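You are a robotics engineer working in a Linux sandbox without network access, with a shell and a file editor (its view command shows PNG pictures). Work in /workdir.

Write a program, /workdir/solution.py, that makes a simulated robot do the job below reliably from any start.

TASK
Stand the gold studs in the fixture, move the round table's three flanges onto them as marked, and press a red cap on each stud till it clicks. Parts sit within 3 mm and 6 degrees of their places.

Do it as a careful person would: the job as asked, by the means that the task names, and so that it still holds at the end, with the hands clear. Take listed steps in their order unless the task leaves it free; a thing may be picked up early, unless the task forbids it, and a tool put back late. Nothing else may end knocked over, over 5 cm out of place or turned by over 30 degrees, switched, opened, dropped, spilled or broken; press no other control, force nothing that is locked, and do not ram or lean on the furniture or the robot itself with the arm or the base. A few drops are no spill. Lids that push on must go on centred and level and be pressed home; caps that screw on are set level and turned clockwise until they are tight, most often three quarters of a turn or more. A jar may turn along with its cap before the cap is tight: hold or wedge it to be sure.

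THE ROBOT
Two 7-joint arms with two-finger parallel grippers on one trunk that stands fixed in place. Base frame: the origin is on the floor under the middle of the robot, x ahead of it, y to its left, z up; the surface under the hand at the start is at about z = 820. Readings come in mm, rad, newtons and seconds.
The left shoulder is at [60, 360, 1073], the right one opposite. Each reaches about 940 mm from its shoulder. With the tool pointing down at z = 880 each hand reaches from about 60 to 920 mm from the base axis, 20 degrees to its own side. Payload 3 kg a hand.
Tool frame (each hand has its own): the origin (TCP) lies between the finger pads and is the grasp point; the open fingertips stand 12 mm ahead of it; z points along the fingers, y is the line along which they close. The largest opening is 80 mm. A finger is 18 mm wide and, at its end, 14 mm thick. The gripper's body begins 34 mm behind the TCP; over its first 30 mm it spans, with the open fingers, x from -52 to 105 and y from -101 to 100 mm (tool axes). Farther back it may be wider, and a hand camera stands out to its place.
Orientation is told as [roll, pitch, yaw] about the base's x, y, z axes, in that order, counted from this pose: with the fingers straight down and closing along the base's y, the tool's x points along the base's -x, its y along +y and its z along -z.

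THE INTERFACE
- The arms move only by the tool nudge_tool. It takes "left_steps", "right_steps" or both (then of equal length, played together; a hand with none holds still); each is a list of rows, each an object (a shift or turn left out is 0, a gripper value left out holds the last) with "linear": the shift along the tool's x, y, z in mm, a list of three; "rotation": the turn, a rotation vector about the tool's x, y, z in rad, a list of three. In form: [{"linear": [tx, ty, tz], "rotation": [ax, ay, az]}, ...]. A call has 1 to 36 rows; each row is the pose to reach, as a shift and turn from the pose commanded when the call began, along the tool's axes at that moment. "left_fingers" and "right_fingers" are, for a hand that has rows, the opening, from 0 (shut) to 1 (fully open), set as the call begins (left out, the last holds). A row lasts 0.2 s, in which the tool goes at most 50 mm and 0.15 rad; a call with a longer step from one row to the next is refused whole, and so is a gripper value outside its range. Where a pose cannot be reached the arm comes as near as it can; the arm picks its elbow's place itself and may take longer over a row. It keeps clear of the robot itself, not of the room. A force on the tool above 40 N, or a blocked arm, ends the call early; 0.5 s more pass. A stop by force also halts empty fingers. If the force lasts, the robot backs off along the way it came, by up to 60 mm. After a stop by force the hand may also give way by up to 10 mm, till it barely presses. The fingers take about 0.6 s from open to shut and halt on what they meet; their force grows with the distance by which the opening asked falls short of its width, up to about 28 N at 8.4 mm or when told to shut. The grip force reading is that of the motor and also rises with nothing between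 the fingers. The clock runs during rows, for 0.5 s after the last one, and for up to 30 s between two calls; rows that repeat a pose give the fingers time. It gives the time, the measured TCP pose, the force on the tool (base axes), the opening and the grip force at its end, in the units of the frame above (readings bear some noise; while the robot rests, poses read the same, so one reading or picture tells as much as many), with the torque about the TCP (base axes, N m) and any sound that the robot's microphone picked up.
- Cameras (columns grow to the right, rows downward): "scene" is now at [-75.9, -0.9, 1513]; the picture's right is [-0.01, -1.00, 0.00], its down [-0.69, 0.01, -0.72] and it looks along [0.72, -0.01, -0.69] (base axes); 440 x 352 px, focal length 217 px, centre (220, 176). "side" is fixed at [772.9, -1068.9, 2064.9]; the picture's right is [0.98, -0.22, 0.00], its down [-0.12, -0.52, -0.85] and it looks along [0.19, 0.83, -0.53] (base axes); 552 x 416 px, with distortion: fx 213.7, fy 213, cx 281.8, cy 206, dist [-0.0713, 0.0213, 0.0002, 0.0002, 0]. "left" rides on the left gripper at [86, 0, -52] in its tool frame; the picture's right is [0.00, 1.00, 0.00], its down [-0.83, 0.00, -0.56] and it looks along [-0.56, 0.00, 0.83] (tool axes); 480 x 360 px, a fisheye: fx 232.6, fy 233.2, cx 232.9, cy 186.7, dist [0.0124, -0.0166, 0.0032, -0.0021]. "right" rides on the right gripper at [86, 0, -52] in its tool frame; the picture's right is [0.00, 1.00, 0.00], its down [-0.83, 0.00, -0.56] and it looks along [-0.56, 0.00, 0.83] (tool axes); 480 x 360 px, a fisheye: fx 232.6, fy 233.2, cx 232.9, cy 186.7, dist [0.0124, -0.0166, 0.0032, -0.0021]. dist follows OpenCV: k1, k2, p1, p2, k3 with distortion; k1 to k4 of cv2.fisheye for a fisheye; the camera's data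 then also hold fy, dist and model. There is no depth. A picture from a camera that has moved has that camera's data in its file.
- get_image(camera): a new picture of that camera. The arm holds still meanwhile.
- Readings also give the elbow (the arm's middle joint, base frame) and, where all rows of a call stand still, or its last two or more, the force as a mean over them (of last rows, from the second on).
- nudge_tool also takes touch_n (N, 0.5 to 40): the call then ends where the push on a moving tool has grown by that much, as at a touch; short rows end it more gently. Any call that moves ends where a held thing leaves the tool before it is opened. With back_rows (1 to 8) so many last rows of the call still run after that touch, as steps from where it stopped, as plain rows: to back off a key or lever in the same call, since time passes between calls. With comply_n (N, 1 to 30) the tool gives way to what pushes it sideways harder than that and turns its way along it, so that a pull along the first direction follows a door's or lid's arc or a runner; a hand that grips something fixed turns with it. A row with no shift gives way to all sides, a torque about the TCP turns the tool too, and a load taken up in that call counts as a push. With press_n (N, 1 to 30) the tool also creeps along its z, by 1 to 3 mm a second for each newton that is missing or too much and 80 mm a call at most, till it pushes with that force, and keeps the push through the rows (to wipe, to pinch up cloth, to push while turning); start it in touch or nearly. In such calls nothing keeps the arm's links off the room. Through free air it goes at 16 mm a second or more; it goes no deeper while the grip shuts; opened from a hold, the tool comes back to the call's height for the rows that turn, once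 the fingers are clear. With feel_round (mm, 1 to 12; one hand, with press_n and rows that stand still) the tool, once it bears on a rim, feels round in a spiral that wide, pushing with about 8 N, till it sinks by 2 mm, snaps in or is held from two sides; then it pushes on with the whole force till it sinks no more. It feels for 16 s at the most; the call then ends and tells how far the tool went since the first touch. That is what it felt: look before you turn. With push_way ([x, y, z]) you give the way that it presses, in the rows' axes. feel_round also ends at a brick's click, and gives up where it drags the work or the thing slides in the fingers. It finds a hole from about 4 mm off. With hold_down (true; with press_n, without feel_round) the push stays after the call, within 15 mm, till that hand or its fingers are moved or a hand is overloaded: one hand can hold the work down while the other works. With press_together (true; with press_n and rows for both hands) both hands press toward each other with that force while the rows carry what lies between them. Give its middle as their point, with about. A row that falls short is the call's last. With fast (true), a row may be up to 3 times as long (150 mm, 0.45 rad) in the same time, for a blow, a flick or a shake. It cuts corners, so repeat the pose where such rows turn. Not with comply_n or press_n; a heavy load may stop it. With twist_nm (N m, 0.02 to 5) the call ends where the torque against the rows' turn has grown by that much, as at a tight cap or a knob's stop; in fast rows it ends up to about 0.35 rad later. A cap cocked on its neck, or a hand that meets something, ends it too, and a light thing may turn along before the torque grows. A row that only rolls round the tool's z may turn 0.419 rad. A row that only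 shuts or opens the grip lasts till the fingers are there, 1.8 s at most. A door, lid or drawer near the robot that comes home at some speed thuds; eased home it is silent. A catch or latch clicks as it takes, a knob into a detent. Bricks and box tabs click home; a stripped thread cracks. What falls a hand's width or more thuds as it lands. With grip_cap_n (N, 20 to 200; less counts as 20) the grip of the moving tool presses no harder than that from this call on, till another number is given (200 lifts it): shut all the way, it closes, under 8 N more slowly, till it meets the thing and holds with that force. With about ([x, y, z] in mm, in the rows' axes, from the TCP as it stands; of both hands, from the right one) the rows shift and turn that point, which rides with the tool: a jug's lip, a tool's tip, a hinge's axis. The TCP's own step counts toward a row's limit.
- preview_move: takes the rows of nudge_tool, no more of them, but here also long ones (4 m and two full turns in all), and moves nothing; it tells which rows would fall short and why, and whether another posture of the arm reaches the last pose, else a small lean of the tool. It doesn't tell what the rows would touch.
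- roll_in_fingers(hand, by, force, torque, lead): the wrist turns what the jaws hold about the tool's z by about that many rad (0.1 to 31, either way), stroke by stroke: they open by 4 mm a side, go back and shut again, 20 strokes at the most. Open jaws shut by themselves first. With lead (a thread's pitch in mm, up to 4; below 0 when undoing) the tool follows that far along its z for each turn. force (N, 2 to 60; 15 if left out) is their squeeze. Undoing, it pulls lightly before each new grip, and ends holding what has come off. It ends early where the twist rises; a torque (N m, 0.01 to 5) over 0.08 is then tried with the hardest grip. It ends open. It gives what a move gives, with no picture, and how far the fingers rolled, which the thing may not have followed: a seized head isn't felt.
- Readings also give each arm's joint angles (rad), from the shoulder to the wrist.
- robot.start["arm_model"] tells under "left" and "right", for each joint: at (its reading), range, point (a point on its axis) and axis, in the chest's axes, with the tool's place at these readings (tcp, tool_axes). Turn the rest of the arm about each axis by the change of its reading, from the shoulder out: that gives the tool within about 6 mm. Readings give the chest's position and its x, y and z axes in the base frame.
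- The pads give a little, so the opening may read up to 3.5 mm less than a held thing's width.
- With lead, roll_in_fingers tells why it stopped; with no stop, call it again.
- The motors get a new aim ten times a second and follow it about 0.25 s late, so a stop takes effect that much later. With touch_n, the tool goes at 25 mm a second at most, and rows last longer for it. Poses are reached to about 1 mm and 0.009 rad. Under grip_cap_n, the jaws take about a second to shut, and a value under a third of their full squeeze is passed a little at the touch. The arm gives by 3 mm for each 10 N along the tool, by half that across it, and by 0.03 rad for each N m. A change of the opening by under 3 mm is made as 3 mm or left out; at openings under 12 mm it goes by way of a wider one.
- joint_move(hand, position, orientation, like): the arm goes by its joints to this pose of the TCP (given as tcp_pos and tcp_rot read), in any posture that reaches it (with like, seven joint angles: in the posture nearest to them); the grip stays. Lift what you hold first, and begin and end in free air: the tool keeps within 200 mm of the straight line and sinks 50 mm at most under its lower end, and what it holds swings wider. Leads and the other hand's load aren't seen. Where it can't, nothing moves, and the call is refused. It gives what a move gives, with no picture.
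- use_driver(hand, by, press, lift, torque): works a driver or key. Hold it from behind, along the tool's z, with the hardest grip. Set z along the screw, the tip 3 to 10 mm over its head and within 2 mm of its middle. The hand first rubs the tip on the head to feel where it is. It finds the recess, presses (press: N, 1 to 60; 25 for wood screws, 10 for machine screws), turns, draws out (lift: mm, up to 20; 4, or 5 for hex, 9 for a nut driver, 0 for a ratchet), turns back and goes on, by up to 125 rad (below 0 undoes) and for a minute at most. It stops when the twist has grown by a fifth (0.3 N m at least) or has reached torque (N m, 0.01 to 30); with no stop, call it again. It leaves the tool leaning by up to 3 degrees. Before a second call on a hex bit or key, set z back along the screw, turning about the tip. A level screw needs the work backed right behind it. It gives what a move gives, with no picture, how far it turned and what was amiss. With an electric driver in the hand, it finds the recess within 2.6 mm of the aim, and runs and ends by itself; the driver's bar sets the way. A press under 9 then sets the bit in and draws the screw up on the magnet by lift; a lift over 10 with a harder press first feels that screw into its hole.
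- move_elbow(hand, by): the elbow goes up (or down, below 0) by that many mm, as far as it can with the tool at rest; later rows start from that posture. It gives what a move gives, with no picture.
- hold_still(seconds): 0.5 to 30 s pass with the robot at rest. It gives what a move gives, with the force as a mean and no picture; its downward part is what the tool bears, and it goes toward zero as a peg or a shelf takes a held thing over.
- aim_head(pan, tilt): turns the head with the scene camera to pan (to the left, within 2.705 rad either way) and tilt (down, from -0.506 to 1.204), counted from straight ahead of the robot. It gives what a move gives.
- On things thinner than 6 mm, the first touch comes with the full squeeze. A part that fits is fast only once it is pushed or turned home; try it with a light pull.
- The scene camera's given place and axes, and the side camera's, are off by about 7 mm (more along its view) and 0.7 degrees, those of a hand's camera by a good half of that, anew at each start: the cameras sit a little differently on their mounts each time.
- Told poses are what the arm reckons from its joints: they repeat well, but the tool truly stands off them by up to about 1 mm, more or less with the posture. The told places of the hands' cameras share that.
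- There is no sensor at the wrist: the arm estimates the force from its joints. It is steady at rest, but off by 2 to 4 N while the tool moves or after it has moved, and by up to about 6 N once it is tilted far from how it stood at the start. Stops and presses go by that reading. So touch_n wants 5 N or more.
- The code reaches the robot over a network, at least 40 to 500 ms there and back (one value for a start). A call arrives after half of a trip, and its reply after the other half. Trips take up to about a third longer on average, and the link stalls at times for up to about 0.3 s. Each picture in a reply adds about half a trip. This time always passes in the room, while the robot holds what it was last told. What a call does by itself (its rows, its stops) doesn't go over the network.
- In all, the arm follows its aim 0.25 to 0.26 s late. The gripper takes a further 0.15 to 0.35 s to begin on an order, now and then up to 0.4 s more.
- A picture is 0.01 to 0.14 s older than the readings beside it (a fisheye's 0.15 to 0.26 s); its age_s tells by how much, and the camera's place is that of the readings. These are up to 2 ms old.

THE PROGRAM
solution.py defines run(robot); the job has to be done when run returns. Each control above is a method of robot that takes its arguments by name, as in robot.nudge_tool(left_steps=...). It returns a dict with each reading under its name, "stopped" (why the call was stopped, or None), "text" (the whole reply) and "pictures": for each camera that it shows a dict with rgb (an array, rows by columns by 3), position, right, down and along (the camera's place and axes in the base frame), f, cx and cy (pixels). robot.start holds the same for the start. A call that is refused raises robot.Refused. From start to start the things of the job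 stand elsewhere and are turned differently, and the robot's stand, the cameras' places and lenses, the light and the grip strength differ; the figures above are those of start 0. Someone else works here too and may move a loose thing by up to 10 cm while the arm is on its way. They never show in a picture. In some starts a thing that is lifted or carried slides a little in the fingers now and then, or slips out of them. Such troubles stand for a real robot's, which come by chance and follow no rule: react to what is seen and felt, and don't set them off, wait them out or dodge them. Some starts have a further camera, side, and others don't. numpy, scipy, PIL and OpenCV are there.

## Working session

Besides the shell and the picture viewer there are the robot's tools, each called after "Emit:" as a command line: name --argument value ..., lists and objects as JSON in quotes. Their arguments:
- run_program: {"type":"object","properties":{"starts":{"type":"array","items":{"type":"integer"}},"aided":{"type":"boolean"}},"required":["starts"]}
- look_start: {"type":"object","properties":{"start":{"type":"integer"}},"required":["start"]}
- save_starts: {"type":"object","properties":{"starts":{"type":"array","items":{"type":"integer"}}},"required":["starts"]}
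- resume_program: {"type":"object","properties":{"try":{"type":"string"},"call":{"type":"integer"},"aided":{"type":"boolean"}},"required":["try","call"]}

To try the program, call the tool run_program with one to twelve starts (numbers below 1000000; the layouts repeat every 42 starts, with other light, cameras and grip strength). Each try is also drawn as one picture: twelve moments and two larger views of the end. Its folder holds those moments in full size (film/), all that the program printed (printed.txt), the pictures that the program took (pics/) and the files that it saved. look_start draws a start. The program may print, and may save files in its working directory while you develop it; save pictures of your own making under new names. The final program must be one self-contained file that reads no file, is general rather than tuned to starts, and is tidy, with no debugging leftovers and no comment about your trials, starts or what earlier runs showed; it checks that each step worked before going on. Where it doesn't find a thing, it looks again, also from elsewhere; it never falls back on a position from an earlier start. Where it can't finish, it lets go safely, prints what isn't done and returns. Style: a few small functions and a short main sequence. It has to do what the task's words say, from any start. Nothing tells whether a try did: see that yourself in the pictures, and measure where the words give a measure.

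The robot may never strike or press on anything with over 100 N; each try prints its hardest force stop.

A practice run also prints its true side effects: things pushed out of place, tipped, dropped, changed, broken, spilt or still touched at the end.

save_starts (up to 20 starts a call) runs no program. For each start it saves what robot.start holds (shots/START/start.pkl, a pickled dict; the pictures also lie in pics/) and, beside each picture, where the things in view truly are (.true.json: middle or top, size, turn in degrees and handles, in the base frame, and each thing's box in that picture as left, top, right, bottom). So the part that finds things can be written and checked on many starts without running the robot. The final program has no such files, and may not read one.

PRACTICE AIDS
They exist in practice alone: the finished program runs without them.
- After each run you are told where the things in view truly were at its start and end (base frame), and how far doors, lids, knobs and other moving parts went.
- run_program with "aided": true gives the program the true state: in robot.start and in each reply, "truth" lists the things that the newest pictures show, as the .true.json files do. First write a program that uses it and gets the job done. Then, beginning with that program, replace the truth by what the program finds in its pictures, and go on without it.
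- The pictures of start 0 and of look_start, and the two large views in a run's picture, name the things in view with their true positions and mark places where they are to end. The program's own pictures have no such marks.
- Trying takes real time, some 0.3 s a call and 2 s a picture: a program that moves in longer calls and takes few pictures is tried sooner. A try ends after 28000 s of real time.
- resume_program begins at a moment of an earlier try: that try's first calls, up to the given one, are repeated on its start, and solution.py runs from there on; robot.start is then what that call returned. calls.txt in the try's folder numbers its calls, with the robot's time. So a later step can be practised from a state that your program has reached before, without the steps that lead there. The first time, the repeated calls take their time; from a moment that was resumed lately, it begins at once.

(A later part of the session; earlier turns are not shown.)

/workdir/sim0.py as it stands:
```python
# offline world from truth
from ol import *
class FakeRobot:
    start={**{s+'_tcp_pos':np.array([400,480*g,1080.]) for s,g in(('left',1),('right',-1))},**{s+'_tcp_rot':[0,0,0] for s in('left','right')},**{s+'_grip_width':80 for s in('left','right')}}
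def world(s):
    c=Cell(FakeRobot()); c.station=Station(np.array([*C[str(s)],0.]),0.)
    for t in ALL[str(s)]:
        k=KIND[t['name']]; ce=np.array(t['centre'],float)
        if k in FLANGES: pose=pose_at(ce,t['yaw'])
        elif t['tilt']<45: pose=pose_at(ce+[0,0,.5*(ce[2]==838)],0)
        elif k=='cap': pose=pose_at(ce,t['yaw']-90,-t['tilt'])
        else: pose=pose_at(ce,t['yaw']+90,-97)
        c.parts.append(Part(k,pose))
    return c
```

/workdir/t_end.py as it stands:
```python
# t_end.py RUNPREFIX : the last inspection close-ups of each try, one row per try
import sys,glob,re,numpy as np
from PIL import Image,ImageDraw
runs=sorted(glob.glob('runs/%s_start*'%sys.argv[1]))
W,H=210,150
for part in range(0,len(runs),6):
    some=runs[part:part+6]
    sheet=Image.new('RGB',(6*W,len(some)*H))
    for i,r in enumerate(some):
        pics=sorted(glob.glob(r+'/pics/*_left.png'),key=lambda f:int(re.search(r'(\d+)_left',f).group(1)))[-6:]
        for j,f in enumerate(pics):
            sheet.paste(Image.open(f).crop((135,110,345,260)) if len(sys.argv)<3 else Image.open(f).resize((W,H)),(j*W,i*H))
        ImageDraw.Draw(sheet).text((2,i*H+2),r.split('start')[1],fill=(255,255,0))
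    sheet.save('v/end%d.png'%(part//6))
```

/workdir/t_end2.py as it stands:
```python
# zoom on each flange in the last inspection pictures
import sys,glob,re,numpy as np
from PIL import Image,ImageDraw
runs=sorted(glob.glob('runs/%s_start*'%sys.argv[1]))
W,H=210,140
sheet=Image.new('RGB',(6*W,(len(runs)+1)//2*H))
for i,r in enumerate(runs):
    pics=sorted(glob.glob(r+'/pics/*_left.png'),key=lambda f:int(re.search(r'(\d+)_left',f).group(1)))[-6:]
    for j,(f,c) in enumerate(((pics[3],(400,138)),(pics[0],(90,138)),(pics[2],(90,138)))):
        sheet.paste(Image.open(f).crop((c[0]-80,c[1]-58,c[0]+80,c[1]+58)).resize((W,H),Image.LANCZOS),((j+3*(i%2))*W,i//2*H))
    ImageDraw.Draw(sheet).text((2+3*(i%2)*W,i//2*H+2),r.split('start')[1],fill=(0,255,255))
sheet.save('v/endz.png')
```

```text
truly, at the end (base frame, mm): gold stud middle [525.0, 254.0, 851.0], turned 89.0 degrees; gold stud middle [525.0, 129.0, 851.0], turned -114.0 degrees; gold stud middle [525.0, 379.0, 851.0], turned 175.0 degrees; gold stud middle [525.0, 345.0, 851.0], turned -95.0 degrees; brass flange middle [525.0, 426.0, 839.0], turned 90.0 degrees; copper flange middle [525.0, 300.0, 839.0], turned -90.0 degrees; blue flange middle [525.0, 176.0, 839.0], turned 90.0 degrees; red thread cap middle [525.0, 221.0, 860.0], turned -46.0 degrees; red thread cap middle [525.0, 345.0, 860.0], turned 78.0 degrees; red thread cap middle [525.0, 379.0, 860.0], turned 106.0 degrees; red thread cap middle [525.0, 254.0, 860.0], turned 74.0 degrees; red thread cap middle [525.0, 129.0, 860.0], turned -16.0 degrees; bare studded flange middle [585.0, -665.0, 837.0], turned -100.0 degrees; brass nut middle [667.0, -504.0, 830.0], turned -87.0 degrees; zinc-plated flange middle [628.0, 640.0, 839.0], turned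 177.0 degrees; blackened flange middle [628.0, 640.0, 833.0], turned 87.0 degrees
truly, parts that move: round table power switch turns from 0 (shut) to 90 (open) degrees: 0 at the start, 0 to 0 on the way, 0 at the end; small round table turns from 0 (shut) to 360 (open) degrees: -0 at the start, -0 to -0 on the way, -0 at the end; round table index button slides from 0 (shut) to 4 (open) mm: -0 at the start, -0 to -0 on the way, -0 at the end; gauge plunger slides from 0 (shut) to 70 (open) mm: 0 at the start, 0 to 0 on the way, 0 at the end; arbor press ram slides from 0 (shut) to 42 (open) mm: 0 at the start, 0 to 0 on the way, 0 at the end; scale pan slides from 0 (shut) to 8 (open) mm: -0 at the start, -0 to -0 on the way, -0 at the end; scale tare button slides from 0 (shut) to 4 (open) mm: -0 at the start, -0 to -0 on the way, -0 at the end; upper bench drawer slides from 0 (shut) to 360 (open) mm: 0 at the start, 0 to 0 on the way, 0 at the end
Done.

start 164981: the program ran to its end; ended at 1207 s after 797 calls; force stops 0; side effects: none; picture: runs/042_start164981/film.png
truly, at the start (base frame, mm): gold stud middle [718.0, 70.0, 838.0], turned -99.0 degrees; gold stud middle [687.0, -154.0, 838.0], turned -25.0 degrees; gold stud middle [589.0, -99.0, 838.0], turned 59.0 degrees; gold stud middle [590.0, -23.0, 838.0], turned 22.0 degrees; gold stud middle [638.0, -433.0, 838.0], turned -180.0 degrees; gold stud middle [684.0, -365.0, 838.0], turned 87.0 degrees; brass flange middle [796.0, 77.0, 894.0], turned -5.0 degrees; copper flange middle [891.0, 283.0, 893.0], turned -46.0 degrees; blue flange middle [743.0, 210.0, 894.0], turned 47.0 degrees; red thread cap middle [730.0, -409.0, 827.0], turned 113.0 degrees; red thread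 cap middle [625.0, -100.0, 827.0], turned 174.0 degrees; red thread cap middle [593.0, -141.0, 827.0], turned 90.0 degrees; red thread cap middle [720.0, 31.0, 827.0], turned -110.0 degrees; red thread cap middle [736.0, -311.0, 827.0], turned -148.0 degrees; red thread cap middle [585.0, -381.0, 827.0], turned -6.0 degrees; round table index button middle [681.0, -109.0, 865.0], slid to -0.0 (shut 0.0, open 4.0)
truly, at the end (base frame, mm): gold stud middle [625.0, 28.0, 851.0], turned -77.0 degrees; gold stud middle [626.0, 154.0, 851.0], turned 36.0 degrees; gold stud middle [626.0, 246.0, 851.0], turned 58.0 degrees; gold stud middle [625.0, 279.0, 851.0], turned 86.0 degrees; brass flange middle [625.0, 325.0, 839.0], turned 91.0 degrees; copper flange middle [625.0, 200.0, 839.0], turned 90.0 degrees; blue flange middle [625.0, 75.0, 839.0], turned -90.0 degrees; red thread cap middle [625.0, 279.0, 860.0], turned 47.0 degrees; red thread cap middle [626.0, 121.0, 860.0], turned 75.0 degrees; red thread cap middle [626.0, 154.0, 860.0], turned 70.0 degrees; red thread cap middle [625.0, 28.0, 860.0], turned -67.0 degrees; red thread cap middle [626.0, 246.0, 860.0], turned 135.0 degrees; red thread cap middle [626.0, 371.0, 860.0], turned -45.0 degrees; zinc-plated flange middle [719.0, 544.0, 839.0], turned -176.0 degrees; blackened flange middle [719.0, 544.0, 833.0], turned 94.0 degrees; green tray middle [719.0, 544.0, 840.0], turned -86.0 degrees
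truly, parts that move: round table index button slides from 0 (shut) to 4 (open) mm: -0 at the start, -0 to -0 on the way, -0 at the end; small round table turns from 0 (shut) to 360 (open) degrees: -0 at the start, -0 to -0 on the way, 0 at the end; round table power switch turns from 0 (shut) to 90 (open) degrees: 0 at the start, 0 to 0 on the way, 0 at the end; upper bench drawer slides from 0 (shut) to 360 (open) mm: 0 at the start, 0 to 0 on the way, 0 at the end; lower bench drawer slides from 0 (shut) to 360 (open) mm: 0 at the start, 0 to 0 on the way, 0 at the end; gauge plunger slides from 0 (shut) to 70 (open) mm: 0 at the start, 0 to 0 on the way, 0 at the end; scale power button slides from 0 (shut) to 4 (open) mm: -0 at the start, -0 to -0 on the way, -0 at the end; scale pan slides from 0 (shut) to 8 (open) mm: -0 at the start, -0 to -0 on the way, -0 at the end
Done.

start 459566: the program ran to its end; ended at 1277 s after 782 calls; force stops 0; side effects: none; picture: runs/042_start459566/film.png
truly, at the start (base frame, mm): gold stud middle [570.0, -202.0, 838.0], turned -170.0 degrees; gold stud middle [669.0, 329.0, 838.0], turned -155.0 degrees; gold stud middle [524.0, 99.0, 838.0], turned 66.0 degrees; gold stud middle [636.0, -129.0, 838.0], turned -163.0 degrees; gold stud middle [552.0, 108.0, 827.0], turned -100.0 degrees; gold stud middle [578.0, -163.0, 838.0], turned -85.0 degrees; brass flange middle [887.0, 291.0, 893.0], turned -96.0 degrees; copper flange middle [847.0, 529.0, 891.0], turned -172.0 degrees; blue flange middle [723.0, 369.0, 894.0], turned -11.0 degrees; red thread cap middle [522.0, -121.0, 827.0], turned -171.0 degrees; red thread cap middle [605.0, 313.0, 831.0], turned 6.0 degrees; red thread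 cap middle [552.0, 197.0, 827.0], turned -131.0 degrees; red thread cap middle [732.0, 146.0, 830.0], turned 46.0 degrees; red thread cap middle [534.0, 147.0, 827.0], turned -57.0 degrees; red thread cap middle [678.0, -183.0, 827.0], turned 22.0 degrees; round table power switch middle [631.0, 152.0, 872.0], turned to 0.0 degrees (shut 0.0, open 90.0)
truly, at the end (base frame, mm): gold stud middle [570.0, -202.0, 838.0], turned -170.0 degrees; gold stud middle [385.0, 73.0, 838.0], turned 67.0 degrees; gold stud middle [636.0, -129.0, 838.0], turned -163.0 degrees; gold stud middle [387.0, 29.0, 838.0], turned -104.0 degrees; gold stud middle [578.0, -163.0, 838.0], turned -85.0 degrees; brass flange middle [887.0, 291.0, 893.0], turned -96.0 degrees; copper flange middle [847.0, 529.0, 891.0], turned -172.0 degrees; blue flange middle [723.0, 369.0, 894.0], turned -11.0 degrees; red thread cap middle [383.0, -39.0, 832.0], turned 137.0 degrees; red thread cap middle [387.0, -124.0, 832.0], turned -18.0 degrees; red thread cap middle [385.0, -211.0, 832.0], turned 101.0 degrees; red thread cap middle [824.0, 271.0, 827.0], turned 43.0 degrees; red thread cap middle [383.0, -82.0, 832.0], turned -134.0 degrees; red thread cap middle [387.0, -168.0, 832.0], turned 17.0 degrees; bare studded flange middle [629.0, -565.0, 837.0], turned -105.0 degrees; index card middle [600.0, -715.0, 820.0], turned -88.0 degrees
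truly, parts that move: round table power switch turns from 0 (shut) to 90 (open) degrees: 0 at the start, 0 to 0 on the way, 0 at the end; small round table turns from 0 (shut) to 360 (open) degrees: -0 at the start, -0 to -0 on the way, -0 at the end; round table index button slides from 0 (shut) to 4 (open) mm: -0 at the start, -0 to -0 on the way, -0 at the end; upper bench drawer slides from 0 (shut) to 360 (open) mm: 0 at the start, 0 to 0 on the way, 0 at the end; scale power button slides from 0 (shut) to 4 (open) mm: -0 at the start, -0 to -0 on the way, -0 at the end; scale pan slides from 0 (shut) to 8 (open) mm: -0 at the start, -0 to -0 on the way, -0 at the end; scale tare button slides from 0 (shut) to 4 (open) mm: -0 at the start, -0 to -0 on the way, -0 at the end; first press button slides from 0 (shut) to 4 (open) mm: -0 at the start, -0 to -0 on the way, -0 at the end
Setback: a cap is out of reach
Setback: a cap is out of reach
Setback: a cap is out of reach
Setback: a cap is out of reach
Setback: a cap is out of reach
Setback: a cap is out of reach
Setback: a cap is out of reach
Setback: a cap is out of reach
Setback: a cap is out of reach
Setback: a rake is not where it was
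Setback: a cap is out of reach
Setback: a cap is out of reach
Setback: a cap is out of reach
Not done: 1 brass flange not in place, 1 copper flange not in place, 1 blue flange not in place, 6 stud not in place, 6 cap not in place

start 409229: the program ran to its end; ended at 1436 s after 889 calls; force stops 0; side effects: none; picture: runs/042_start409229/film.png
truly, at the start (base frame, mm): gold stud middle [755.0, 240.0, 838.0], turned -179.0 degrees; gold stud middle [642.0, 101.0, 838.0], turned -69.0 degrees; gold stud middle [702.0, -131.0, 843.0], turned -90.0 degrees; gold stud middle [669.0, -43.0, 838.0], turned -73.0 degrees; gold stud middle [643.0, -271.0, 838.0], turned 23.0 degrees; gold stud middle [773.0, -205.0, 838.0], turned -71.0 degrees; brass flange middle [940.0, 185.0, 894.0], turned -15.0 degrees; copper flange middle [915.0, 403.0, 891.0], turned 180.0 degrees; blue flange middle [772.0, 302.0, 894.0], turned -64.0 degrees; red thread cap middle [647.0, 42.0, 827.0], turned 167.0 degrees; red thread cap middle [686.0, -250.0, 827.0], turned 107.0 degrees; red thread cap middle [784.0, -263.0, 827.0], turned 180.0 degrees; red thread cap middle [749.0, -257.0, 827.0], turned 102.0 degrees; red thread cap middle [738.0, -100.0, 827.0], turned 179.0 degrees; red thread cap middle [649.0, -1.0, 827.0], turned -86.0 degrees; round table power switch middle [731.0, 52.0, 872.0], turned to 0.0 degrees (shut 0.0, open 90.0)
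truly, at the end (base frame, mm): gold stud middle [675.0, 345.0, 851.0], turned -90.0 degrees; gold stud middle [676.0, 379.0, 851.0], turned -31.0 degrees; brass flange middle [675.0, 425.0, 839.0], turned -90.0 degrees; copper flange middle [676.0, 300.0, 839.0], turned 91.0 degrees; blue flange middle [676.0, 174.0, 839.0], turned -90.0 degrees; red thread cap middle [675.0, 129.0, 860.0], turned 75.0 degrees; red thread cap middle [675.0, 345.0, 860.0], turned 135.0 degrees; red thread cap middle [676.0, 379.0, 860.0], turned -14.0 degrees; red thread cap middle [675.0, 253.0, 860.0], turned 176.0 degrees; red thread cap middle [675.0, 221.0, 860.0], turned 135.0 degrees; zinc-plated flange middle [738.0, 633.0, 839.0], turned -174.0 degrees; blackened flange middle [738.0, 633.0, 833.0], turned 96.0 degrees; green tray middle [738.0, 633.0, 840.0], turned -84.0 degrees
truly, parts that move: round table power switch turns from 0 (shut) to 90 (open) degrees: 0 at the start, 0 to 0 on the way, 0 at the end; small round table turns from 0 (shut) to 360 (open) degrees: -0 at the start, -0 to -0 on the way, -0 at the end; round table index button slides from 0 (shut) to 4 (open) mm: -0 at the start, -0 to -0 on the way, -0 at the end; upper bench drawer slides from 0 (shut) to 360 (open) mm: 0 at the start, 0 to 0 on the way, 0 at the end; first press button slides from 0 (shut) to 4 (open) mm: -0 at the start, -0 to -0 on the way, -0 at the end; scale power button slides from 0 (shut) to 4 (open) mm: -0 at the start, -0 to -0 on the way, -0 at the end; gauge plunger slides from 0 (shut) to 70 (open) mm: 0 at the start, 0 to 0 on the way, 0 at the end; lower bench drawer slides from 0 (shut) to 360 (open) mm: 0 at the start, 0 to 0 on the way, 0 at the end
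Done.

start 177730: the program ran to its end; ended at 1359 s after 726 calls; force stops 0; side effects: none; picture: runs/042_start177730/film.png
truly, at the start (base frame, mm): gold stud middle [664.0, -209.0, 838.0], turned 58.0 degrees; gold stud middle [602.0, -103.0, 843.0], turned -90.0 degrees; gold stud middle [716.0, -45.0, 838.0], turned 106.0 degrees; gold stud middle [680.0, -282.0, 838.0], turned -75.0 degrees; gold stud middle [727.0, 98.0, 838.0], turned 165.0 degrees; gold stud middle [551.0, -253.0, 838.0], turned -63.0 degrees; brass flange middle [792.0, 168.0, 893.0], turned 113.0 degrees; copper flange middle [840.0, 363.0, 893.0], turned 113.0 degrees; blue flange middle [687.0, 275.0, 891.0], turned -90.0 degrees; red thread cap middle [704.0, -226.0, 827.0], turned -165.0 degrees; red thread cap middle [554.0, -197.0, 835.0], turned 62.0 degrees; red thread cap middle [549.0, -337.0, 827.0], turned -145.0 degrees; red thread cap middle [641.0, -273.0, 827.0], turned 179.0 degrees; red thread cap middle [617.0, -66.0, 835.0], turned -144.0 degrees; red thread cap middle [564.0, 48.0, 827.0], turned 123.0 degrees; hole gauge middle [740.0, -410.0, 835.0], turned -90.0 degrees
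truly, at the end (base frame, mm): gold stud middle [575.0, 221.0, 851.0], turned 118.0 degrees; gold stud middle [575.0, 379.0, 851.0], turned -60.0 degrees; gold stud middle [575.0, 347.0, 851.0], turned 94.0 degrees; gold stud middle [575.0, 129.0, 851.0], turned -180.0 degrees; brass flange middle [575.0, 426.0, 839.0], turned 89.0 degrees; copper flange middle [576.0, 300.0, 839.0], turned -90.0 degrees; blue flange middle [575.0, 176.0, 839.0], turned -90.0 degrees; red thread cap middle [575.0, 254.0, 860.0], turned -77.0 degrees; red thread cap middle [575.0, 347.0, 860.0], turned 45.0 degrees; red thread cap middle [575.0, 379.0, 860.0], turned 104.0 degrees; red thread cap middle [575.0, 221.0, 860.0], turned 16.0 degrees; red thread cap middle [575.0, 129.0, 860.0], turned 77.0 degrees; zinc-plated flange middle [613.0, 634.0, 839.0], turned -177.0 degrees; blackened flange middle [613.0, 634.0, 833.0], turned 93.0 degrees; green tray middle [613.0, 634.0, 840.0], turned -87.0 degrees; bare studded flange middle [635.0, -665.0, 837.0], turned -98.0 degrees
truly, parts that move: small round table turns from 0 (shut) to 360 (open) degrees: -0 at the start, -0 to -0 on the way, -0 at the end; round table power switch turns from 0 (shut) to 90 (open) degrees: 0 at the start, 0 to 0 on the way, 0 at the end; round table index button slides from 0 (shut) to 4 (open) mm: -0 at the start, -0 to -0 on the way, -0 at the end; scale power button slides from 0 (shut) to 4 (open) mm: -0 at the start, -0 to -0 on the way, -0 at the end; gauge plunger slides from 0 (shut) to 70 (open) mm: 0 at the start, 0 to 0 on the way, 0 at the end; upper bench drawer slides from 0 (shut) to 360 (open) mm: 0 at the start, 0 to 0 on the way, 0 at the end; scale tare button slides from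 0 (shut) to 4 (open) mm: -0 at the start, -0 to -0 on the way, -0 at the end; scale pan slides from 0 (shut) to 8 (open) mm: -0 at the start, -0 to -0 on the way, -0 at the end
Done.

start 463760: the program ran to its end; ended at 1834 s after 1107 calls; force stops 0; side effects: none; picture: runs/042_start463760/film.png
truly, at the start (base frame, mm): gold stud middle [794.0, 236.0, 838.0], turned 78.0 degrees; gold stud middle [669.0, 73.0, 838.0], turned -56.0 degrees; gold stud middle [638.0, 29.0, 838.0], turned 122.0 degrees; gold stud middle [756.0, -273.0, 838.0], turned -32.0 degrees; gold stud middle [780.0, -232.0, 838.0], turned 63.0 degrees; gold stud middle [633.0, 146.0, 838.0], turned 159.0 degrees; brass flange middle [929.0, 185.0, 893.0], turned 175.0 degrees; copper flange middle [924.0, 412.0, 894.0], turned 83.0 degrees; blue flange middle [787.0, 325.0, 891.0], turned -90.0 degrees; red thread cap middle [748.0, -5.0, 827.0], turned 59.0 degrees; red thread cap middle [653.0, -264.0, 827.0], turned 160.0 degrees; red thread cap middle [777.0, -192.0, 827.0], turned 79.0 degrees; red thread cap middle [685.0, -213.0, 827.0], turned 56.0 degrees; red thread cap middle [642.0, -209.0, 827.0], turned 85.0 degrees; round table power switch middle [731.0, 102.0, 872.0], turned to 0.0 degrees (shut 0.0, open 90.0); round table index button middle [731.0, 41.0, 865.0], slid to -0.0 (shut 0.0, open 4.0)
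truly, at the end (base frame, mm): gold stud middle [676.0, 271.0, 851.0], turned 110.0 degrees; gold stud middle [676.0, 179.0, 851.0], turned -35.0 degrees; gold stud middle [676.0, 396.0, 851.0], turned 122.0 degrees; gold stud middle [676.0, 521.0, 851.0], turned -123.0 degrees; gold stud middle [676.0, 429.0, 851.0], turned 95.0 degrees; gold stud middle [676.0, 304.0, 851.0], turned 129.0 degrees; brass flange middle [675.0, 476.0, 839.0], turned 91.0 degrees; copper flange middle [675.0, 351.0, 839.0], turned 90.0 degrees; blue flange middle [675.0, 225.0, 839.0], turned -90.0 degrees; red thread cap middle [676.0, 271.0, 860.0], turned -34.0 degrees; red thread cap middle [676.0, 179.0, 860.0], turned -88.0 degrees; red thread cap middle [676.0, 304.0, 860.0], turned 59.0 degrees; red thread cap middle [676.0, 396.0, 860.0], turned 104.0 degrees; red thread cap middle [676.0, 429.0, 860.0], turned 82.0 degrees; bare studded flange middle [735.0, -614.0, 837.0], turned -99.0 degrees
truly, parts that move: round table power switch turns from 0 (shut) to 90 (open) degrees: 0 at the start, 0 to 0 on the way, 0 at the end; round table index button slides from 0 (shut) to 4 (open) mm: -0 at the start, -0 to -0 on the way, -0 at the end; small round table turns from 0 (shut) to 360 (open) degrees: 0 at the start, 0 to 0 on the way, -0 at the end; upper bench drawer slides from 0 (shut) to 360 (open) mm: 0 at the start, 0 to 0 on the way, 0 at the end; gauge plunger slides from 0 (shut) to 70 (open) mm: 0 at the start, 0 to 0 on the way, 0 at the end; scale tare button slides from 0 (shut) to 4 (open) mm: -0 at the start, -0 to -0 on the way, -0 at the end; lower bench drawer slides from 0 (shut) to 360 (open) mm: 0 at the start, 0 to 0 on the way, 0 at the end; first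 press button slides from 0 (shut) to 4 (open) mm: -0 at the start, -0 to -0 on the way, -0 at the end
Setback: a cap has slipped out
Setback: a cap has slipped out
Setback: a cap has slipped out
Setback: a cap has slipped out
Setback: a stud has slipped out
Setback: a stud has slipped out
Setback: a blue has slipped out
Done.

start 299556: the program ran to its end; ended at 1884 s after 1183 calls; force stops 0; side effects: none; picture: runs/042_start299556/film.png
truly, at the start (base frame, mm): gold stud middle [478.0, -269.0, 838.0], turned -83.0 degrees; gold stud middle [450.0, -348.0, 838.0], turned 13.0 degrees; gold stud middle [582.0, 99.0, 841.0], turned 80.0 degrees; gold stud middle [618.0, 134.0, 838.0], turned -144.0 degrees; gold stud middle [600.0, -223.0, 838.0], turned 159.0 degrees; gold stud middle [457.0, 12.0, 838.0], turned 34.0 degrees; brass flange middle [767.0, 144.0, 894.0], turned -155.0 degrees; copper flange middle [715.0, 417.0, 894.0], turned 162.0 degrees; blue flange middle [620.0, 263.0, 894.0], turned -80.0 degrees; red thread cap middle [546.0, 294.0, 827.0], turned -156.0 degrees; red thread cap middle [625.0, 21.0, 827.0], turned 80.0 degrees; red thread cap middle [577.0, 169.0, 827.0], turned 14.0 degrees; red thread cap middle [499.0, -207.0, 835.0], turned 162.0 degrees; red thread cap middle [441.0, 71.0, 827.0], turned 87.0 degrees; red thread cap middle [565.0, -318.0, 827.0], turned 150.0 degrees; round table index button middle [531.0, -9.0, 865.0], slid to -0.0 (shut 0.0, open 4.0)
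truly, at the end (base frame, mm): gold stud middle [476.0, 379.0, 851.0], turned 13.0 degrees; gold stud middle [475.0, 129.0, 851.0], turned -106.0 degrees; gold stud middle [475.0, 346.0, 851.0], turned -26.0 degrees; brass flange middle [475.0, 425.0, 839.0], turned 89.0 degrees; copper flange middle [475.0, 301.0, 839.0], turned 91.0 degrees; blue flange middle [475.0, 175.0, 839.0], turned -90.0 degrees; red thread cap middle [475.0, 129.0, 860.0], turned 75.0 degrees; red thread cap middle [475.0, 254.0, 860.0], turned 81.0 degrees; red thread cap middle [475.0, 221.0, 860.0], turned 165.0 degrees; red thread cap middle [476.0, 379.0, 860.0], turned 42.0 degrees; red thread cap middle [475.0, 346.0, 860.0], turned 15.0 degrees; zinc-plated flange middle [551.0, 622.0, 839.0], turned 171.0 degrees; blackened flange middle [551.0, 622.0, 833.0], turned 81.0 degrees; green tray middle [551.0, 622.0, 840.0], turned -99.0 degrees; steel flange middle [551.0, 622.0, 827.0], turned -97.0 degrees; brass nut middle [618.0, -504.0, 830.0], turned -87.0 degrees
truly, parts that move: round table index button slides from 0 (shut) to 4 (open) mm: -0 at the start, -0 to -0 on the way, -0 at the end; round table power switch turns from 0 (shut) to 90 (open) degrees: 0 at the start, 0 to 0 on the way, 0 at the end; small round table turns from 0 (shut) to 360 (open) degrees: -0 at the start, -0 to -0 on the way, 0 at the end; upper bench drawer slides from 0 (shut) to 360 (open) mm: 0 at the start, 0 to 0 on the way, 0 at the end; scale tare button slides from 0 (shut) to 4 (open) mm: -0 at the start, -0 to -0 on the way, -0 at the end; scale pan slides from 0 (shut) to 8 (open) mm: -0 at the start, -0 to -0 on the way, -0 at the end; scale power button slides from 0 (shut) to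 4 (open) mm: -0 at the start, -0 to -0 on the way, -0 at the end; first press button slides from 0 (shut) to 4 (open) mm: -0 at the start, -0 to -0 on the way, -0 at the end
Setback: a cap is not where it was
Setback: a cap has slipped out
Setback: a rake has slipped out
Setback: a stud has slipped out
Setback: a stud has slipped out
Setback: a copper has slipped out
Done.

start 747433: the program ran to its end; ended at 1332 s after 839 calls; force stops 1, the hardest at 40 N; side effects: none; picture: runs/042_start747433/film.png
truly, at the start (base frame, mm): gold stud middle [582.0, -169.0, 838.0], turned 82.0 degrees; gold stud middle [527.0, 11.0, 838.0], turned -134.0 degrees; gold stud middle [578.0, 127.0, 827.0], turned 101.0 degrees; gold stud middle [527.0, -58.0, 838.0], turned 72.0 degrees; gold stud middle [624.0, -305.0, 838.0], turned -58.0 degrees; gold stud middle [496.0, -369.0, 838.0], turned 11.0 degrees; brass flange middle [727.0, 142.0, 894.0], turned 107.0 degrees; copper flange middle [791.0, 349.0, 894.0], turned -159.0 degrees; blue flange middle [646.0, 269.0, 894.0], turned 175.0 degrees; red thread cap middle [462.0, -154.0, 827.0], turned 21.0 degrees; red thread cap middle [592.0, -264.0, 827.0], turned -84.0 degrees; red thread cap middle [652.0, -102.0, 827.0], turned -19.0 degrees; red thread cap middle [498.0, -172.0, 835.0], turned 179.0 degrees; red thread cap middle [609.0, -120.0, 827.0], turned -102.0 degrees; red thread cap middle [540.0, -335.0, 827.0], turned 121.0 degrees; gauge plunger middle [853.0, -365.0, 1027.0], slid to 0.0 (shut 0.0, open 70.0)
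truly, at the end (base frame, mm): gold stud middle [525.0, 204.0, 851.0], turned 132.0 degrees; gold stud middle [525.0, 295.0, 851.0], turned -118.0 degrees; gold stud middle [525.0, 329.0, 851.0], turned 19.0 degrees; brass flange middle [525.0, 375.0, 839.0], turned 90.0 degrees; copper flange middle [525.0, 249.0, 839.0], turned 90.0 degrees; blue flange middle [526.0, 125.0, 839.0], turned -90.0 degrees; red thread cap middle [525.0, 295.0, 860.0], turned 166.0 degrees; red thread cap middle [525.0, 329.0, 860.0], turned 75.0 degrees; red thread cap middle [525.0, 79.0, 860.0], turned 15.0 degrees; red thread cap middle [525.0, 204.0, 860.0], turned 89.0 degrees; red thread cap middle [525.0, 171.0, 860.0], turned 154.0 degrees; zinc-plated flange middle [558.0, 575.0, 839.0], turned 180.0 degrees; blackened flange middle [558.0, 575.0, 833.0], turned 90.0 degrees; green tray middle [558.0, 575.0, 840.0], turned -90.0 degrees; brass nut middle [667.0, -554.0, 830.0], turned -87.0 degrees; hole gauge middle [690.0, -460.0, 835.0], turned -90.0 degrees
truly, parts that move: gauge plunger slides from 0 (shut) to 70 (open) mm: 0 at the start, 0 to 0 on the way, 0 at the end; round table power switch turns from 0 (shut) to 90 (open) degrees: 0 at the start, 0 to 0 on the way, 0 at the end; small round table turns from 0 (shut) to 360 (open) degrees: 0 at the start, 0 to 0 on the way, -0 at the end; round table index button slides from 0 (shut) to 4 (open) mm: -0 at the start, -0 to -0 on the way, -0 at the end; scale pan slides from 0 (shut) to 8 (open) mm: -0 at the start, -0 to -0 on the way, -0 at the end
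Done.

start 775117: the program ran to its end; ended at 2004 s after 1252 calls; force stops 0; side effects: none; picture: runs/042_start775117/film.png
truly, at the start (base frame, mm): gold stud middle [705.0, 193.0, 838.0], turned -71.0 degrees; gold stud middle [770.0, 176.0, 838.0], turned -179.0 degrees; gold stud middle [654.0, -313.0, 838.0], turned -93.0 degrees; gold stud middle [605.0, 70.0, 838.0], turned 132.0 degrees; gold stud middle [652.0, -185.0, 843.0], turned -90.0 degrees; gold stud middle [601.0, -315.0, 838.0], turned 39.0 degrees; brass flange middle [877.0, 152.0, 894.0], turned -83.0 degrees; copper flange middle [878.0, 375.0, 893.0], turned 93.0 degrees; blue flange middle [737.0, 275.0, 891.0], turned -90.0 degrees; red thread cap middle [749.0, -287.0, 827.0], turned -2.0 degrees; red thread cap middle [543.0, -62.0, 827.0], turned -7.0 degrees; red thread cap middle [750.0, -220.0, 827.0], turned 105.0 degrees; red thread cap middle [582.0, 30.0, 827.0], turned 61.0 degrees; red thread cap middle [706.0, -214.0, 827.0], turned -134.0 degrees; red thread cap middle [641.0, -261.0, 827.0], turned 88.0 degrees; round table index button middle [681.0, -9.0, 865.0], slid to -0.0 (shut 0.0, open 4.0)
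truly, at the end (base frame, mm): gold stud middle [626.0, 346.0, 851.0], turned -90.0 degrees; gold stud middle [626.0, 471.0, 851.0], turned 175.0 degrees; gold stud middle [626.0, 379.0, 851.0], turned -136.0 degrees; gold stud middle [626.0, 221.0, 851.0], turned -122.0 degrees; gold stud middle [626.0, 129.0, 851.0], turned 44.0 degrees; brass flange middle [625.0, 426.0, 839.0], turned -90.0 degrees; copper flange middle [626.0, 300.0, 839.0], turned -90.0 degrees; blue flange middle [625.0, 176.0, 839.0], turned 90.0 degrees; red thread cap middle [626.0, 346.0, 860.0], turned 15.0 degrees; red thread cap middle [626.0, 221.0, 860.0], turned 15.0 degrees; red thread cap middle [626.0, 129.0, 860.0], turned 166.0 degrees; red thread cap middle [625.0, 254.0, 860.0], turned 166.0 degrees; red thread cap middle [626.0, 379.0, 860.0], turned -133.0 degrees; zinc-plated flange middle [688.0, 635.0, 839.0], turned 169.0 degrees; blackened flange middle [688.0, 635.0, 833.0], turned 79.0 degrees; green tray middle [688.0, 635.0, 840.0], turned -101.0 degrees
truly, parts that move: round table index button slides from 0 (shut) to 4 (open) mm: -0 at the start, -0 to -0 on the way, -0 at the end; small round table turns from 0 (shut) to 360 (open) degrees: 0 at the start, 0 to 0 on the way, 0 at the end; round table power switch turns from 0 (shut) to 90 (open) degrees: 0 at the start, 0 to 0 on the way, 0 at the end; scale power button slides from 0 (shut) to 4 (open) mm: -0 at the start, -0 to -0 on the way, -0 at the end; upper bench drawer slides from 0 (shut) to 360 (open) mm: 0 at the start, 0 to 0 on the way, 0 at the end; first press button slides from 0 (shut) to 4 (open) mm: -0 at the start, -0 to -0 on the way, -0 at the end; scale pan slides from 0 (shut) to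 8 (open) mm: -0 at the start, -0 to -0 on the way, -0 at the end; scale tare button slides from 0 (shut) to 4 (open) mm: -0 at the start, -0 to -0 on the way, -0 at the end
Setback: a stud has slipped out
Setback: a blue has slipped out
Setback: a brass has slipped out
Setback: a stud has slipped out
Setback: the fingers missed a brass
Done.
```

```bash
cd /workdir && export OPENBLAS_NUM_THREADS=1 && python t_end.py 042 full; python t_end2.py 042; ls runs/042_start459566/pics | wc -l; ls runs/042_start459566; head -5 runs/042_start459566/calls.txt; cat t_pics.py; cat oc.py
```

```text
230
calls.txt
film
film.png
pics
printed.txt
solution.py
1 1.0 s nudge_tool
2 2.9 s joint_move
3 3.9 s nudge_tool
4 5.0 s hold_still
5 5.3 s get_image
# t_pics.py RUN first last [step] : montage of the program's own pictures by index
import sys,glob,re
from PIL import Image,ImageDraw
r='runs/'+sys.argv[1]
pics=sorted(glob.glob(r+'/pics/*.png'),key=lambda f:int(re.search(r'/(\d+)_',f[len(r):]).group(1)))[4:]
print(len(pics))
sel=list(range(int(sys.argv[2]),min(int(sys.argv[3]),len(pics)),int(sys.argv[4]) if len(sys.argv)>4 else 1))
cols=int(sys.argv[5]) if len(sys.argv)>5 else 8
W=1280//cols;H=W*3//4
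sheet=Image.new('RGB',(cols*W,-(-len(sel)//cols)*H))
for i,k in enumerate(sel):
    sheet.paste(Image.open(pics[k]).resize((W,H),Image.LANCZOS),(i%cols*W,i//cols*H))
    ImageDraw.Draw(sheet).text((i%cols*W+2,i//cols*H+2),'%d %s'%(k,pics[k].split('/')[-1][:-4]),fill=(0,255,255))
sheet.save('v/m1.png')
# offline views of a clean run (pics + json only)
from ol import *
from sim0 import FakeRobot
from PIL import Image
import re
def picfiles(run):
    r='/workdir/runs/'+run
    return sorted(glob.glob(r+'/pics/*.png'),key=lambda f:int(re.search(r'/(\d+)_',f[len(r):]).group(1)))[4 if glob.glob(r+'/pics/000_side.png') else 3:]
def cview(c,f,width):
    d=json.load(open(f[:-3]+'json')); d['rgb']=np.array(Image.open(f).convert('RGB')); arm=c.left if 'left' in f else c.right
    A=np.array([d['right'],d['down'],d['along']]); u,_,w=np.linalg.svd(A.T@CAMERA_AXES); arm.axes=u@w
    arm.pose=pose_at(np.array(d['position'])-arm.axes@CAMERA+arm.bias,0); arm.width=width
    v=View(d,arm); v.side=arm.side; return v
def ccell(run):
    fs=picfiles(run); c=Cell(FakeRobot()); v=cview(c,fs[0],80).furnish([block(-2000,2000,-2000,2000,BENCH)]); _,c.station=spot_station(v)
    for arm,some in ((c.left,fs[1:10]),(c.right,fs[10:16])):
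        vs=[cview(c,f,80) for f in some if arm.side in f]; st=c.station
        for _ in range(2): st,q=calibrate(arm,vs,st)
        if arm is c.left: c.station=st
        arm.bias=c.station.point(-220,-300,0)-st.point(-220,-300,0); print(arm.side,st.origin,st.yaw,q)
    c.seats=dict(zip(FLANGES,SEATS_Y)); return c,fs
def nm(c,p): return '%s%s'%(p.kind,np.r_[c.station.local(p.centre),p.pose[3:]].round(1))
```

```bash
cd /workdir && cat src/j_rake.py
```

```text
# ---------------------------------------------------------------- pushing parts to where the fingers can take them

RAKE_PLACE, RAKE_LEVELS, RAKE_OVER = (-180, -940, 823), (828.5, 834.5), 841.5
RAKE_SKIN = np.vstack([SKINS["rake"], rod(10, (-14, -30), 3) - [46, 0, 0]])
RAKE_EDGES = [      # a point on the edge, the angle of its normal, and how unsure a push with it is
    (34.7, 21.2, 61, 0), (42.6, 16.8, 61, 3), (26.8, 25.6, 61, 3), (49.6, 13, 61, 10), (57.3, 6.5, 30, 22), (59, 0, 0, 26),
    (0, 35.5, 90, 12), (-34.7, 21.2, 119, 0), (-26.8, 25.6, 119, 3)]
FINGERTIPS = ((0, (-14, 14)), (80, (40, 54)), (80, (-54, -40)))      # an opening, and the tip's two sides (tool y)
RAKE_HOLE = [(0, 0, normal, -10) for normal in (30, 90, 150)]       # a lying cap is caught in the middle hole
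EASY_PLACES = np.array([      # where the hand gets at a part, and how narrow each place is
    *((-191, y, 0) for y in range(-120, 121, 20)), (-175, -128, 0), (-160, -138, 0), (-145, -143, 0), (-128, -154, 8),
    (-113, -167, 12), (-101, -175, 12), (-89, -181, 10), (-76, -188, 8), (-66, -201, 3), (-55, -208, 3), (-38, -200, 3),
    (-55, -265, 0), (-65, -285, 0), (-70, -305, 0), (-75, -325, 0), (-135, -350, 0), (-160, 140, 0), (-130, 160, 0)])
WIDE_PLACES = np.array([(-165, 165, 0), (-165, -130, 40)])      # the same for a flange


def find_rake(cell):
    """Looks for the spare studded flange, which serves as a rake, where it was last or where it belongs."""
    place = cell.rake.centre if cell.rake else cell.station.point(*RAKE_PLACE)
    views = []
    for _ in range(4):
        views += filter(None, [look_at(cell, cell.arms, place * [1, 1, 0] + 823 * UP, None, 65, 200, views)])
        if len(views) > 1:
            rake = best_part("rake", views, grid(120, 6) + [*place[:2], 823])
            if rake.shows_in(views):
                if cell.rake and abs(wrap(rake.pose[3] - cell.rake.pose[3])) > 90:
                    rake.pose[3] += 180
                cell.rake_home = cell.rake_home if cell.rake else rake.pose.copy()
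                cell.rake, cell.parts = rake, cell.parts + [rake]
                return
    raise Trouble("the spare flange was not found")


def rake_is_out(cell):
    if not cell.rake:
        return False
    change = cell.rake.pose - cell.rake_home
    return cell.rake.leaning or norm(change[:3]) > 15 or abs(wrap(change[3])) > 15


def fetch_rake(cell):
    """Brings the rake to the free bench, where both hands can take it in any way."""
    if not any(tidy(cell, cell.rake, margin) for margin in (2.4, 0.3)):
        raise Trouble("the spare flange is out of reach")


def return_rake(cell):
    """Puts the rake back as it was found, by a grip that also suits that place."""
    arm, home = cell.right, Part("rake", cell.rake_home)
    hands = rake_grips(home, *RAKE_HOLDS)[:, :-2]
    costs = 2 * arm.strain(hands) + 500 * (room(hand_skin(25), hands, cell.obstacles(cell.rake)[1:]) < 7)
    if cell.rake.leaning or not pick(cell, cell.rake, lambda rake: rake_grips(rake, *RAKE_HOLDS, costs), [arm]):
        return fetch_rake(cell)
    offsets, turns = np.vstack([ring(0, 1), ring(8, 6)] * 3), np.repeat([0, -5, 5], 7)
    poses = resting(arm, home.centre + offsets, home.pose[3] - arm.grip[3] + turns, arm.pose[4])
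    put_down(cell, arm, poses, norm(offsets, axis=1) + abs(turns))


def goals_for(cell, part):
    """The easy places that are in reach and not where the part already is: x, y, z, and how awkward each is."""
    x, y, narrowness = (WIDE_PLACES if part.flat else EASY_PLACES).T
    goals = cell.station.point(x, y, 822.5)
    hands = pose_at(goals + 15 * UP, bearing(goals - cell.station.origin), 17)
    strain = np.minimum(*(arm.strain(hands) for arm in cell.arms)) - 50 * part.standing
    crowded = gap(goals, cell.obstacles(part, cell.rake)[FIXED:]) < 30
    usable = (strain < 135) & (norm((goals - part.centre)[:, :2], axis=1) > 10)
    return np.c_[goals, narrowness + 40 * crowded + 0.5 * np.maximum(strain - 85, 0)][usable]


def remoteness(cell, goals, points):
    """How far points on the bench are from the goals; a push that is barred counts as a long way."""
    points = (points * [1, 1, 0] + 822.5 * UP)[:, None]
    ways, prisms = goals[:, :3] - points, cell.station.prisms()[1:]
    ahead = gap(points + np.linspace(0.1, 1, 10)[:, None, None, None] * ways, prisms, 6).min(0) < 5
    behind = gap(points - 30 * unit(ways) + 10 * UP, prisms, 16) < 15
    under = np.maximum(TABLE_RADIUS - norm((points[:, 0] - cell.station.origin)[:, :2], axis=1), 0)
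    lengths = norm(ways, axis=-1)
    return (lengths + goals[:, 3] + (lengths > 10) * (150 * ahead + 90 * behind)).min(1) + under


def barriers(cell, margin, *ignored):
    """What a pushing tool has to avoid: the furniture, by the margin, and the loose parts."""
    prisms = cell.obstacles(cell.rake, *ignored)
    return np.vstack([widened(prisms[1:FIXED], margin), widened(prisms[FIXED:], 1.5)])


def strokes(cell, part, skin, starts, margin, within, ignored=()):
    """Straight pushes that bring a part nearer to an easy place, and within so much of it: cost, start's number, shift.

    The part goes where the pushing edge faces, and slides along that edge if the push leans away from there.
    The best come first; pushes like those that were made before cost more."""
    (poses, ways, leans, doubts), prisms, goals = starts, barriers(cell, margin, part, *ignored), goals_for(cell, part)
    doubts, facings = doubts + 30 * cell.repeats(poses), (ways + leans) // 10 % 36
    foot, others = part.points()[part.points()[:, 2] < part.centre[2]] + UP, cell.obstacles(part, cell.rake, *ignored)
    k, found, most = np.arange(len(poses)), [], min(within, remoteness(cell, goals, part.centre[None])[0] - 6)
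    for length in (0, *range(8, 32, 4), *range(32, 150, 8)):
        moves = max(length - 5, 0) * heading(np.arange(0, 360, 10))
        passable = gap(foot + moves[:, None], others, 4).min(1) > min(gap(foot, others).min(), 0.5) - 0.3
        k = k[passable[facings[k]] & (length * abs(leans[k]) < 750)]
        k = k[clear(skin, shifted(poses[k], length * heading(ways[k])), prisms)]
        left = remoteness(cell, goals, part.centre + moves)[facings[k]]
        found.append(np.c_[doubts[k] * (0.5 + length / 60) + 0.15 * length + left, k, length * heading(ways[k])][left < most])
    found = np.vstack(found)
    return [(cost, int(k), np.array(shift)) for cost, k, *shift in found[np.argsort(found[:, 0])]]


def sweep(arm, poses, rise):
    """Feels its way from pose to pose as far as it gets, and comes back; given a rise, it lifts off the last stretch."""
    with ExitStack() as way_back:
        if not any(way_back.enter_context(arm.visit(pose, step=5, force=9)) for pose in poses[:-1]):
            start = arm.pose
            arm.feel(poses[-1], step=5, force=9)
            arm.nudge(between(arm.pose, shifted(arm.pose, rise * UP) if rise else start, 12, 5))


def find_again(cell, part, start, end):
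    """Looks for a part after a push from start to end."""
    cell.parts.remove(part)
    cell.tried.append(start)
    cell.focus = part.centre + (end - start)[:3]
    look_round(cell, cell.focus)


def finger_starts(cell, part, sides):
    """Poses of the hand with the fingertip, between two sides (tool y), just behind a part or in a flange's middle hole.

    Also gives the ways to push from them, how far these lean, and how unsure that is."""
    way, yaw, pitch, aside, level = combinations(range(0, 360, 10), range(0, 360, 15), (0, 16, -16, 35), (0, -6, 6), (2, 5, 8))
    floor = part.centre[2] - 6.3 if part.flat else part.points()[:, 2].min()
    poses = pose_at(np.outer(floor + level + tip_drop(pitch), UP), yaw, pitch)
    tips, ahead = placed(np.array([*product((-9, 9), sides, (12.5, 4))]), poses) * [1, 1, 0], heading(way)
    lead = np.einsum("ijk,ik->ij", tips - tips.mean(1, keepdims=True), ahead).max(1)
    slack = (3.5 + lead + ((part.centre - part.points()) @ ahead.T).max(0)) * (not part.flat)
    poses[:, :2] = (part.centre - tips.mean(1) - slack[:, None] * ahead + aside[:, None] * heading(way + 90))[:, :2]
    doubts = 0.5 * abs((way - yaw + 45) % 90 - 45) + 1.5 * abs(aside) + 0.1 * abs(pitch) + level * (5 if part.flat else 1)
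    return poses, way, 0 * way, doubts + np.minimum(*(arm.strain(poses) for arm in cell.arms))


def finger_plans(cell, part, found):
    """Arm, path and opening for each stroke (cost, start, shift, opening) that a hand can get to, the best first."""
    for _, start, shift, opening in sorted(found, key=lambda stroke: stroke[0]):
        for arm, pose, _ in cell.ranked(cell.arms, start[None], 0):
            path = way_in(cell, pose, opening, widened(cell.obstacles(part if part.flat else None), 0.5))
            if path:
                yield arm, path + [shifted(pose, shift)], opening


def finger_stroke(cell, part, find, dip=0):
    """Makes the best stroke of those that `find` gives, lower by the dip, and looks again; tells whether there was one."""
    plan = close_in(cell, part, lambda: finger_plans(cell, part, find()))
    if plan:
        arm, (_, _, start, end), *_ = plan
        sweep(arm, shifted(np.array([start, end]), -dip * UP), 3 * dip)
        find_again(cell, part, start, end)
    return bool(plan)


def shoves(cell, part, within):
    """Pushes with the shut fingers or with one finger of the open hand."""
    for opening, sides in FINGERTIPS:
        starts = finger_starts(cell, part, sides)
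        for cost, k, shift in strokes(cell, part, hand_skin(opening), starts, 1.5, within)[:80]:
            yield cost, starts[0][k], shift, opening


def rolls(cell, cap):
    """Strokes of a fingertip just over a lying cap that would roll it nearer to an easy place."""
    way, yaw, behind, aside = combinations(cap.pose[3] + np.r_[-90, 90], np.arange(0, 360, 10), (5, 2, -1, -3), (0, -5, 5))
    moves, goals = (behind + 7)[:, None] * heading(way), goals_for(cell, cap)
    tips = cap.centre + 21 * UP - behind[:, None] * heading(way) + aside[:, None] * heading(way + 90)
    gains = remoteness(cell, goals, cap.centre[None]) - remoteness(cell, goals, cap.centre + moves)
    for opening, sides in FINGERTIPS:
        starts, skin = pose_at(tips - np.mean(sides) * heading(yaw + 90), yaw), hand_skin(opening) + 3.5 * UP
        free = [clear(skin, shifted(starts, share * moves), barriers(cell, 1, cap)) for share in (0, 1, 2)]
        for k in np.flatnonzero(np.all(free, 0) & (gains > 3)):
            yield abs(aside[k]) - 3 * behind[k], starts[k], 2 * moves[k], opening


def shove(cell, part, within):
    return finger_stroke(cell, part, lambda: shoves(cell, part, within))


def roll(cell, part):
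    return part.kind == "cap" and part.lying and finger_stroke(cell, part, lambda: rolls(cell, part), dip=3.5)


def rake_starts(part):
    """Poses of the rake with an edge just behind the part, the ways to push, how far these lean, and how unsure that is."""
    levels = [level for level in RAKE_LEVELS if level - 2 < part.points()[:, 2].max()]
    edges = np.array(RAKE_EDGES + RAKE_HOLE if part.kind == "cap" and part.lying else RAKE_EDGES)
    way, edge, mirror, lean, level = combinations(np.arange(0, 360, 10), range(len(edges)), (1, -1), (0, -10, 10, -20, 20), levels)
    x, y, normal, doubt = (edges[edge] * np.c_[mirror ** 2, mirror, mirror, mirror ** 2]).T
    facing, yaw = heading(way + lean), way + lean - normal
    body = part.points()[part.points()[:, 2] > RAKE_LEVELS[0] - 4]
    slack = np.where(edge < len(RAKE_EDGES), 4.5 + ((part.centre - body) @ facing.T).max(0), -3)
    rakes = pose_at(part.centre - slack[:, None] * facing - x[:, None] * heading(yaw) - y[:, None] * heading(yaw + 90), yaw)
    rakes[:, 2] = level
    return rakes, way, lean * (edge < len(RAKE_EDGES)), doubt + 0.5 * abs(lean) + 3 * (level - RAKE_LEVELS[0])


def rake_ways(rake, prisms):
    """Ways for the rake to its first pose: down from above, level in under the round table, and down again."""
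    lifted = pose_at([*rake[:2], RAKE_OVER], rake[3])
    for length, early, way in product((0, 30, 60, 95, 130), (0, 16), heading(np.arange(0, 360, 20))):
        path = [shifted(lifted, length * way + 90 * UP), shifted(lifted, length * way), shifted(lifted, early * way), rake]
        if early <= length and (length or way[0] == 1) and clear(RAKE_SKIN, trace(path, 6), prisms).all():
            yield np.array([shifted(path[1], 22 * UP), *path[1:]])


def rake_plans(cell, part, *limits):
    """The strokes that a hand can make, the best first: arm, the rake's path and last rise, and the grip's turn and pitch."""
    (turns, pitches), hand, alone = RAKE_HOLDS, hand_skin(10), Part("rake", pose_at([0, 0, 823], 0))
    usable = np.flatnonzero(clear(hand_skin(25), rake_hands(alone.pose, turns, pitches), alone.prisms(), 1.5))
    fitting, ways, starts, prisms = {}, {}, rake_starts(part), barriers(cell, 2)
    found = [(cost - 4 * margin, (number, margin), shift) for margin in (5, 2)
             for cost, number, shift in strokes(cell, part, RAKE_SKIN, starts, margin, *limits)]
    for _, key, shift in sorted(found, key=lambda stroke: stroke[0]):
        rake, holds = starts[0][key[0]], fitting.get(key, usable)
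        rise = (RAKE_OVER - rake[2]) * (norm(rake[:2] - part.centre[:2]) < 10)
        for share in (0, 1, 0.5, 0.25, 0.75)[key in fitting:]:
            holds = holds[clear(hand, rake_hands(shifted(rake, share * shift), turns[holds], pitches[holds]), prisms)]
            fitting.setdefault(key, holds)
        holds = holds[clear(hand, rake_hands(shifted(rake, shift + rise * UP), turns[holds], pitches[holds]), prisms)]
        costs = 0.2 * pitches[holds] + 10 * (abs(np.sin(np.radians(turns[holds]))) < 0.4)
        for arm, _, k in cell.ranked(cell.arms, rake_hands(rake, turns[holds], pitches[holds]), costs)[:6]:
            turn, pitch = turns[holds[k]], pitches[holds[k]]
            if key not in ways:
                ways[key] = list(islice(rake_ways(rake, barriers(cell, key[1])), 30))
            for path in ways[key]:
                hands = rake_hands(trace(path, 5), turn, pitch)
                if arm.strain(hands).max() < 85 and clear(hand, hands, prisms).all():
                    yield arm, np.vstack([path, shifted(rake, shift)]), rise, turn, pitch
                    break
            else:
                fitting[key] = fitting[key][fitting[key] != holds[k]]


def rake_out(cell, part, *limits):
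    """Draws a part some way out from under the round table; tells whether there was a stroke for it."""
    for arm, path, rise, turn, pitch in islice(rake_plans(cell, part, *limits), 12):
        if not cell.rake:
            find_rake(cell)
        if cell.rake.leaning or cell.station.local(cell.rake.centre)[0] > -310:
            fetch_rake(cell)
        hands = rake_hands(path, turn, pitch)
        hands[:, 3] = arm.wound(hands[-2])[3]
        if pick(cell, cell.rake, lambda rake: rake_grips(rake, np.array([turn]), pitch), [arm]):
            if cell.try_travel(arm, hands):
                sweep(arm, hands[1:], rise)
            set_aside(cell, arm)
            find_again(cell, part, *path[-2:])
            return True
    return False
```

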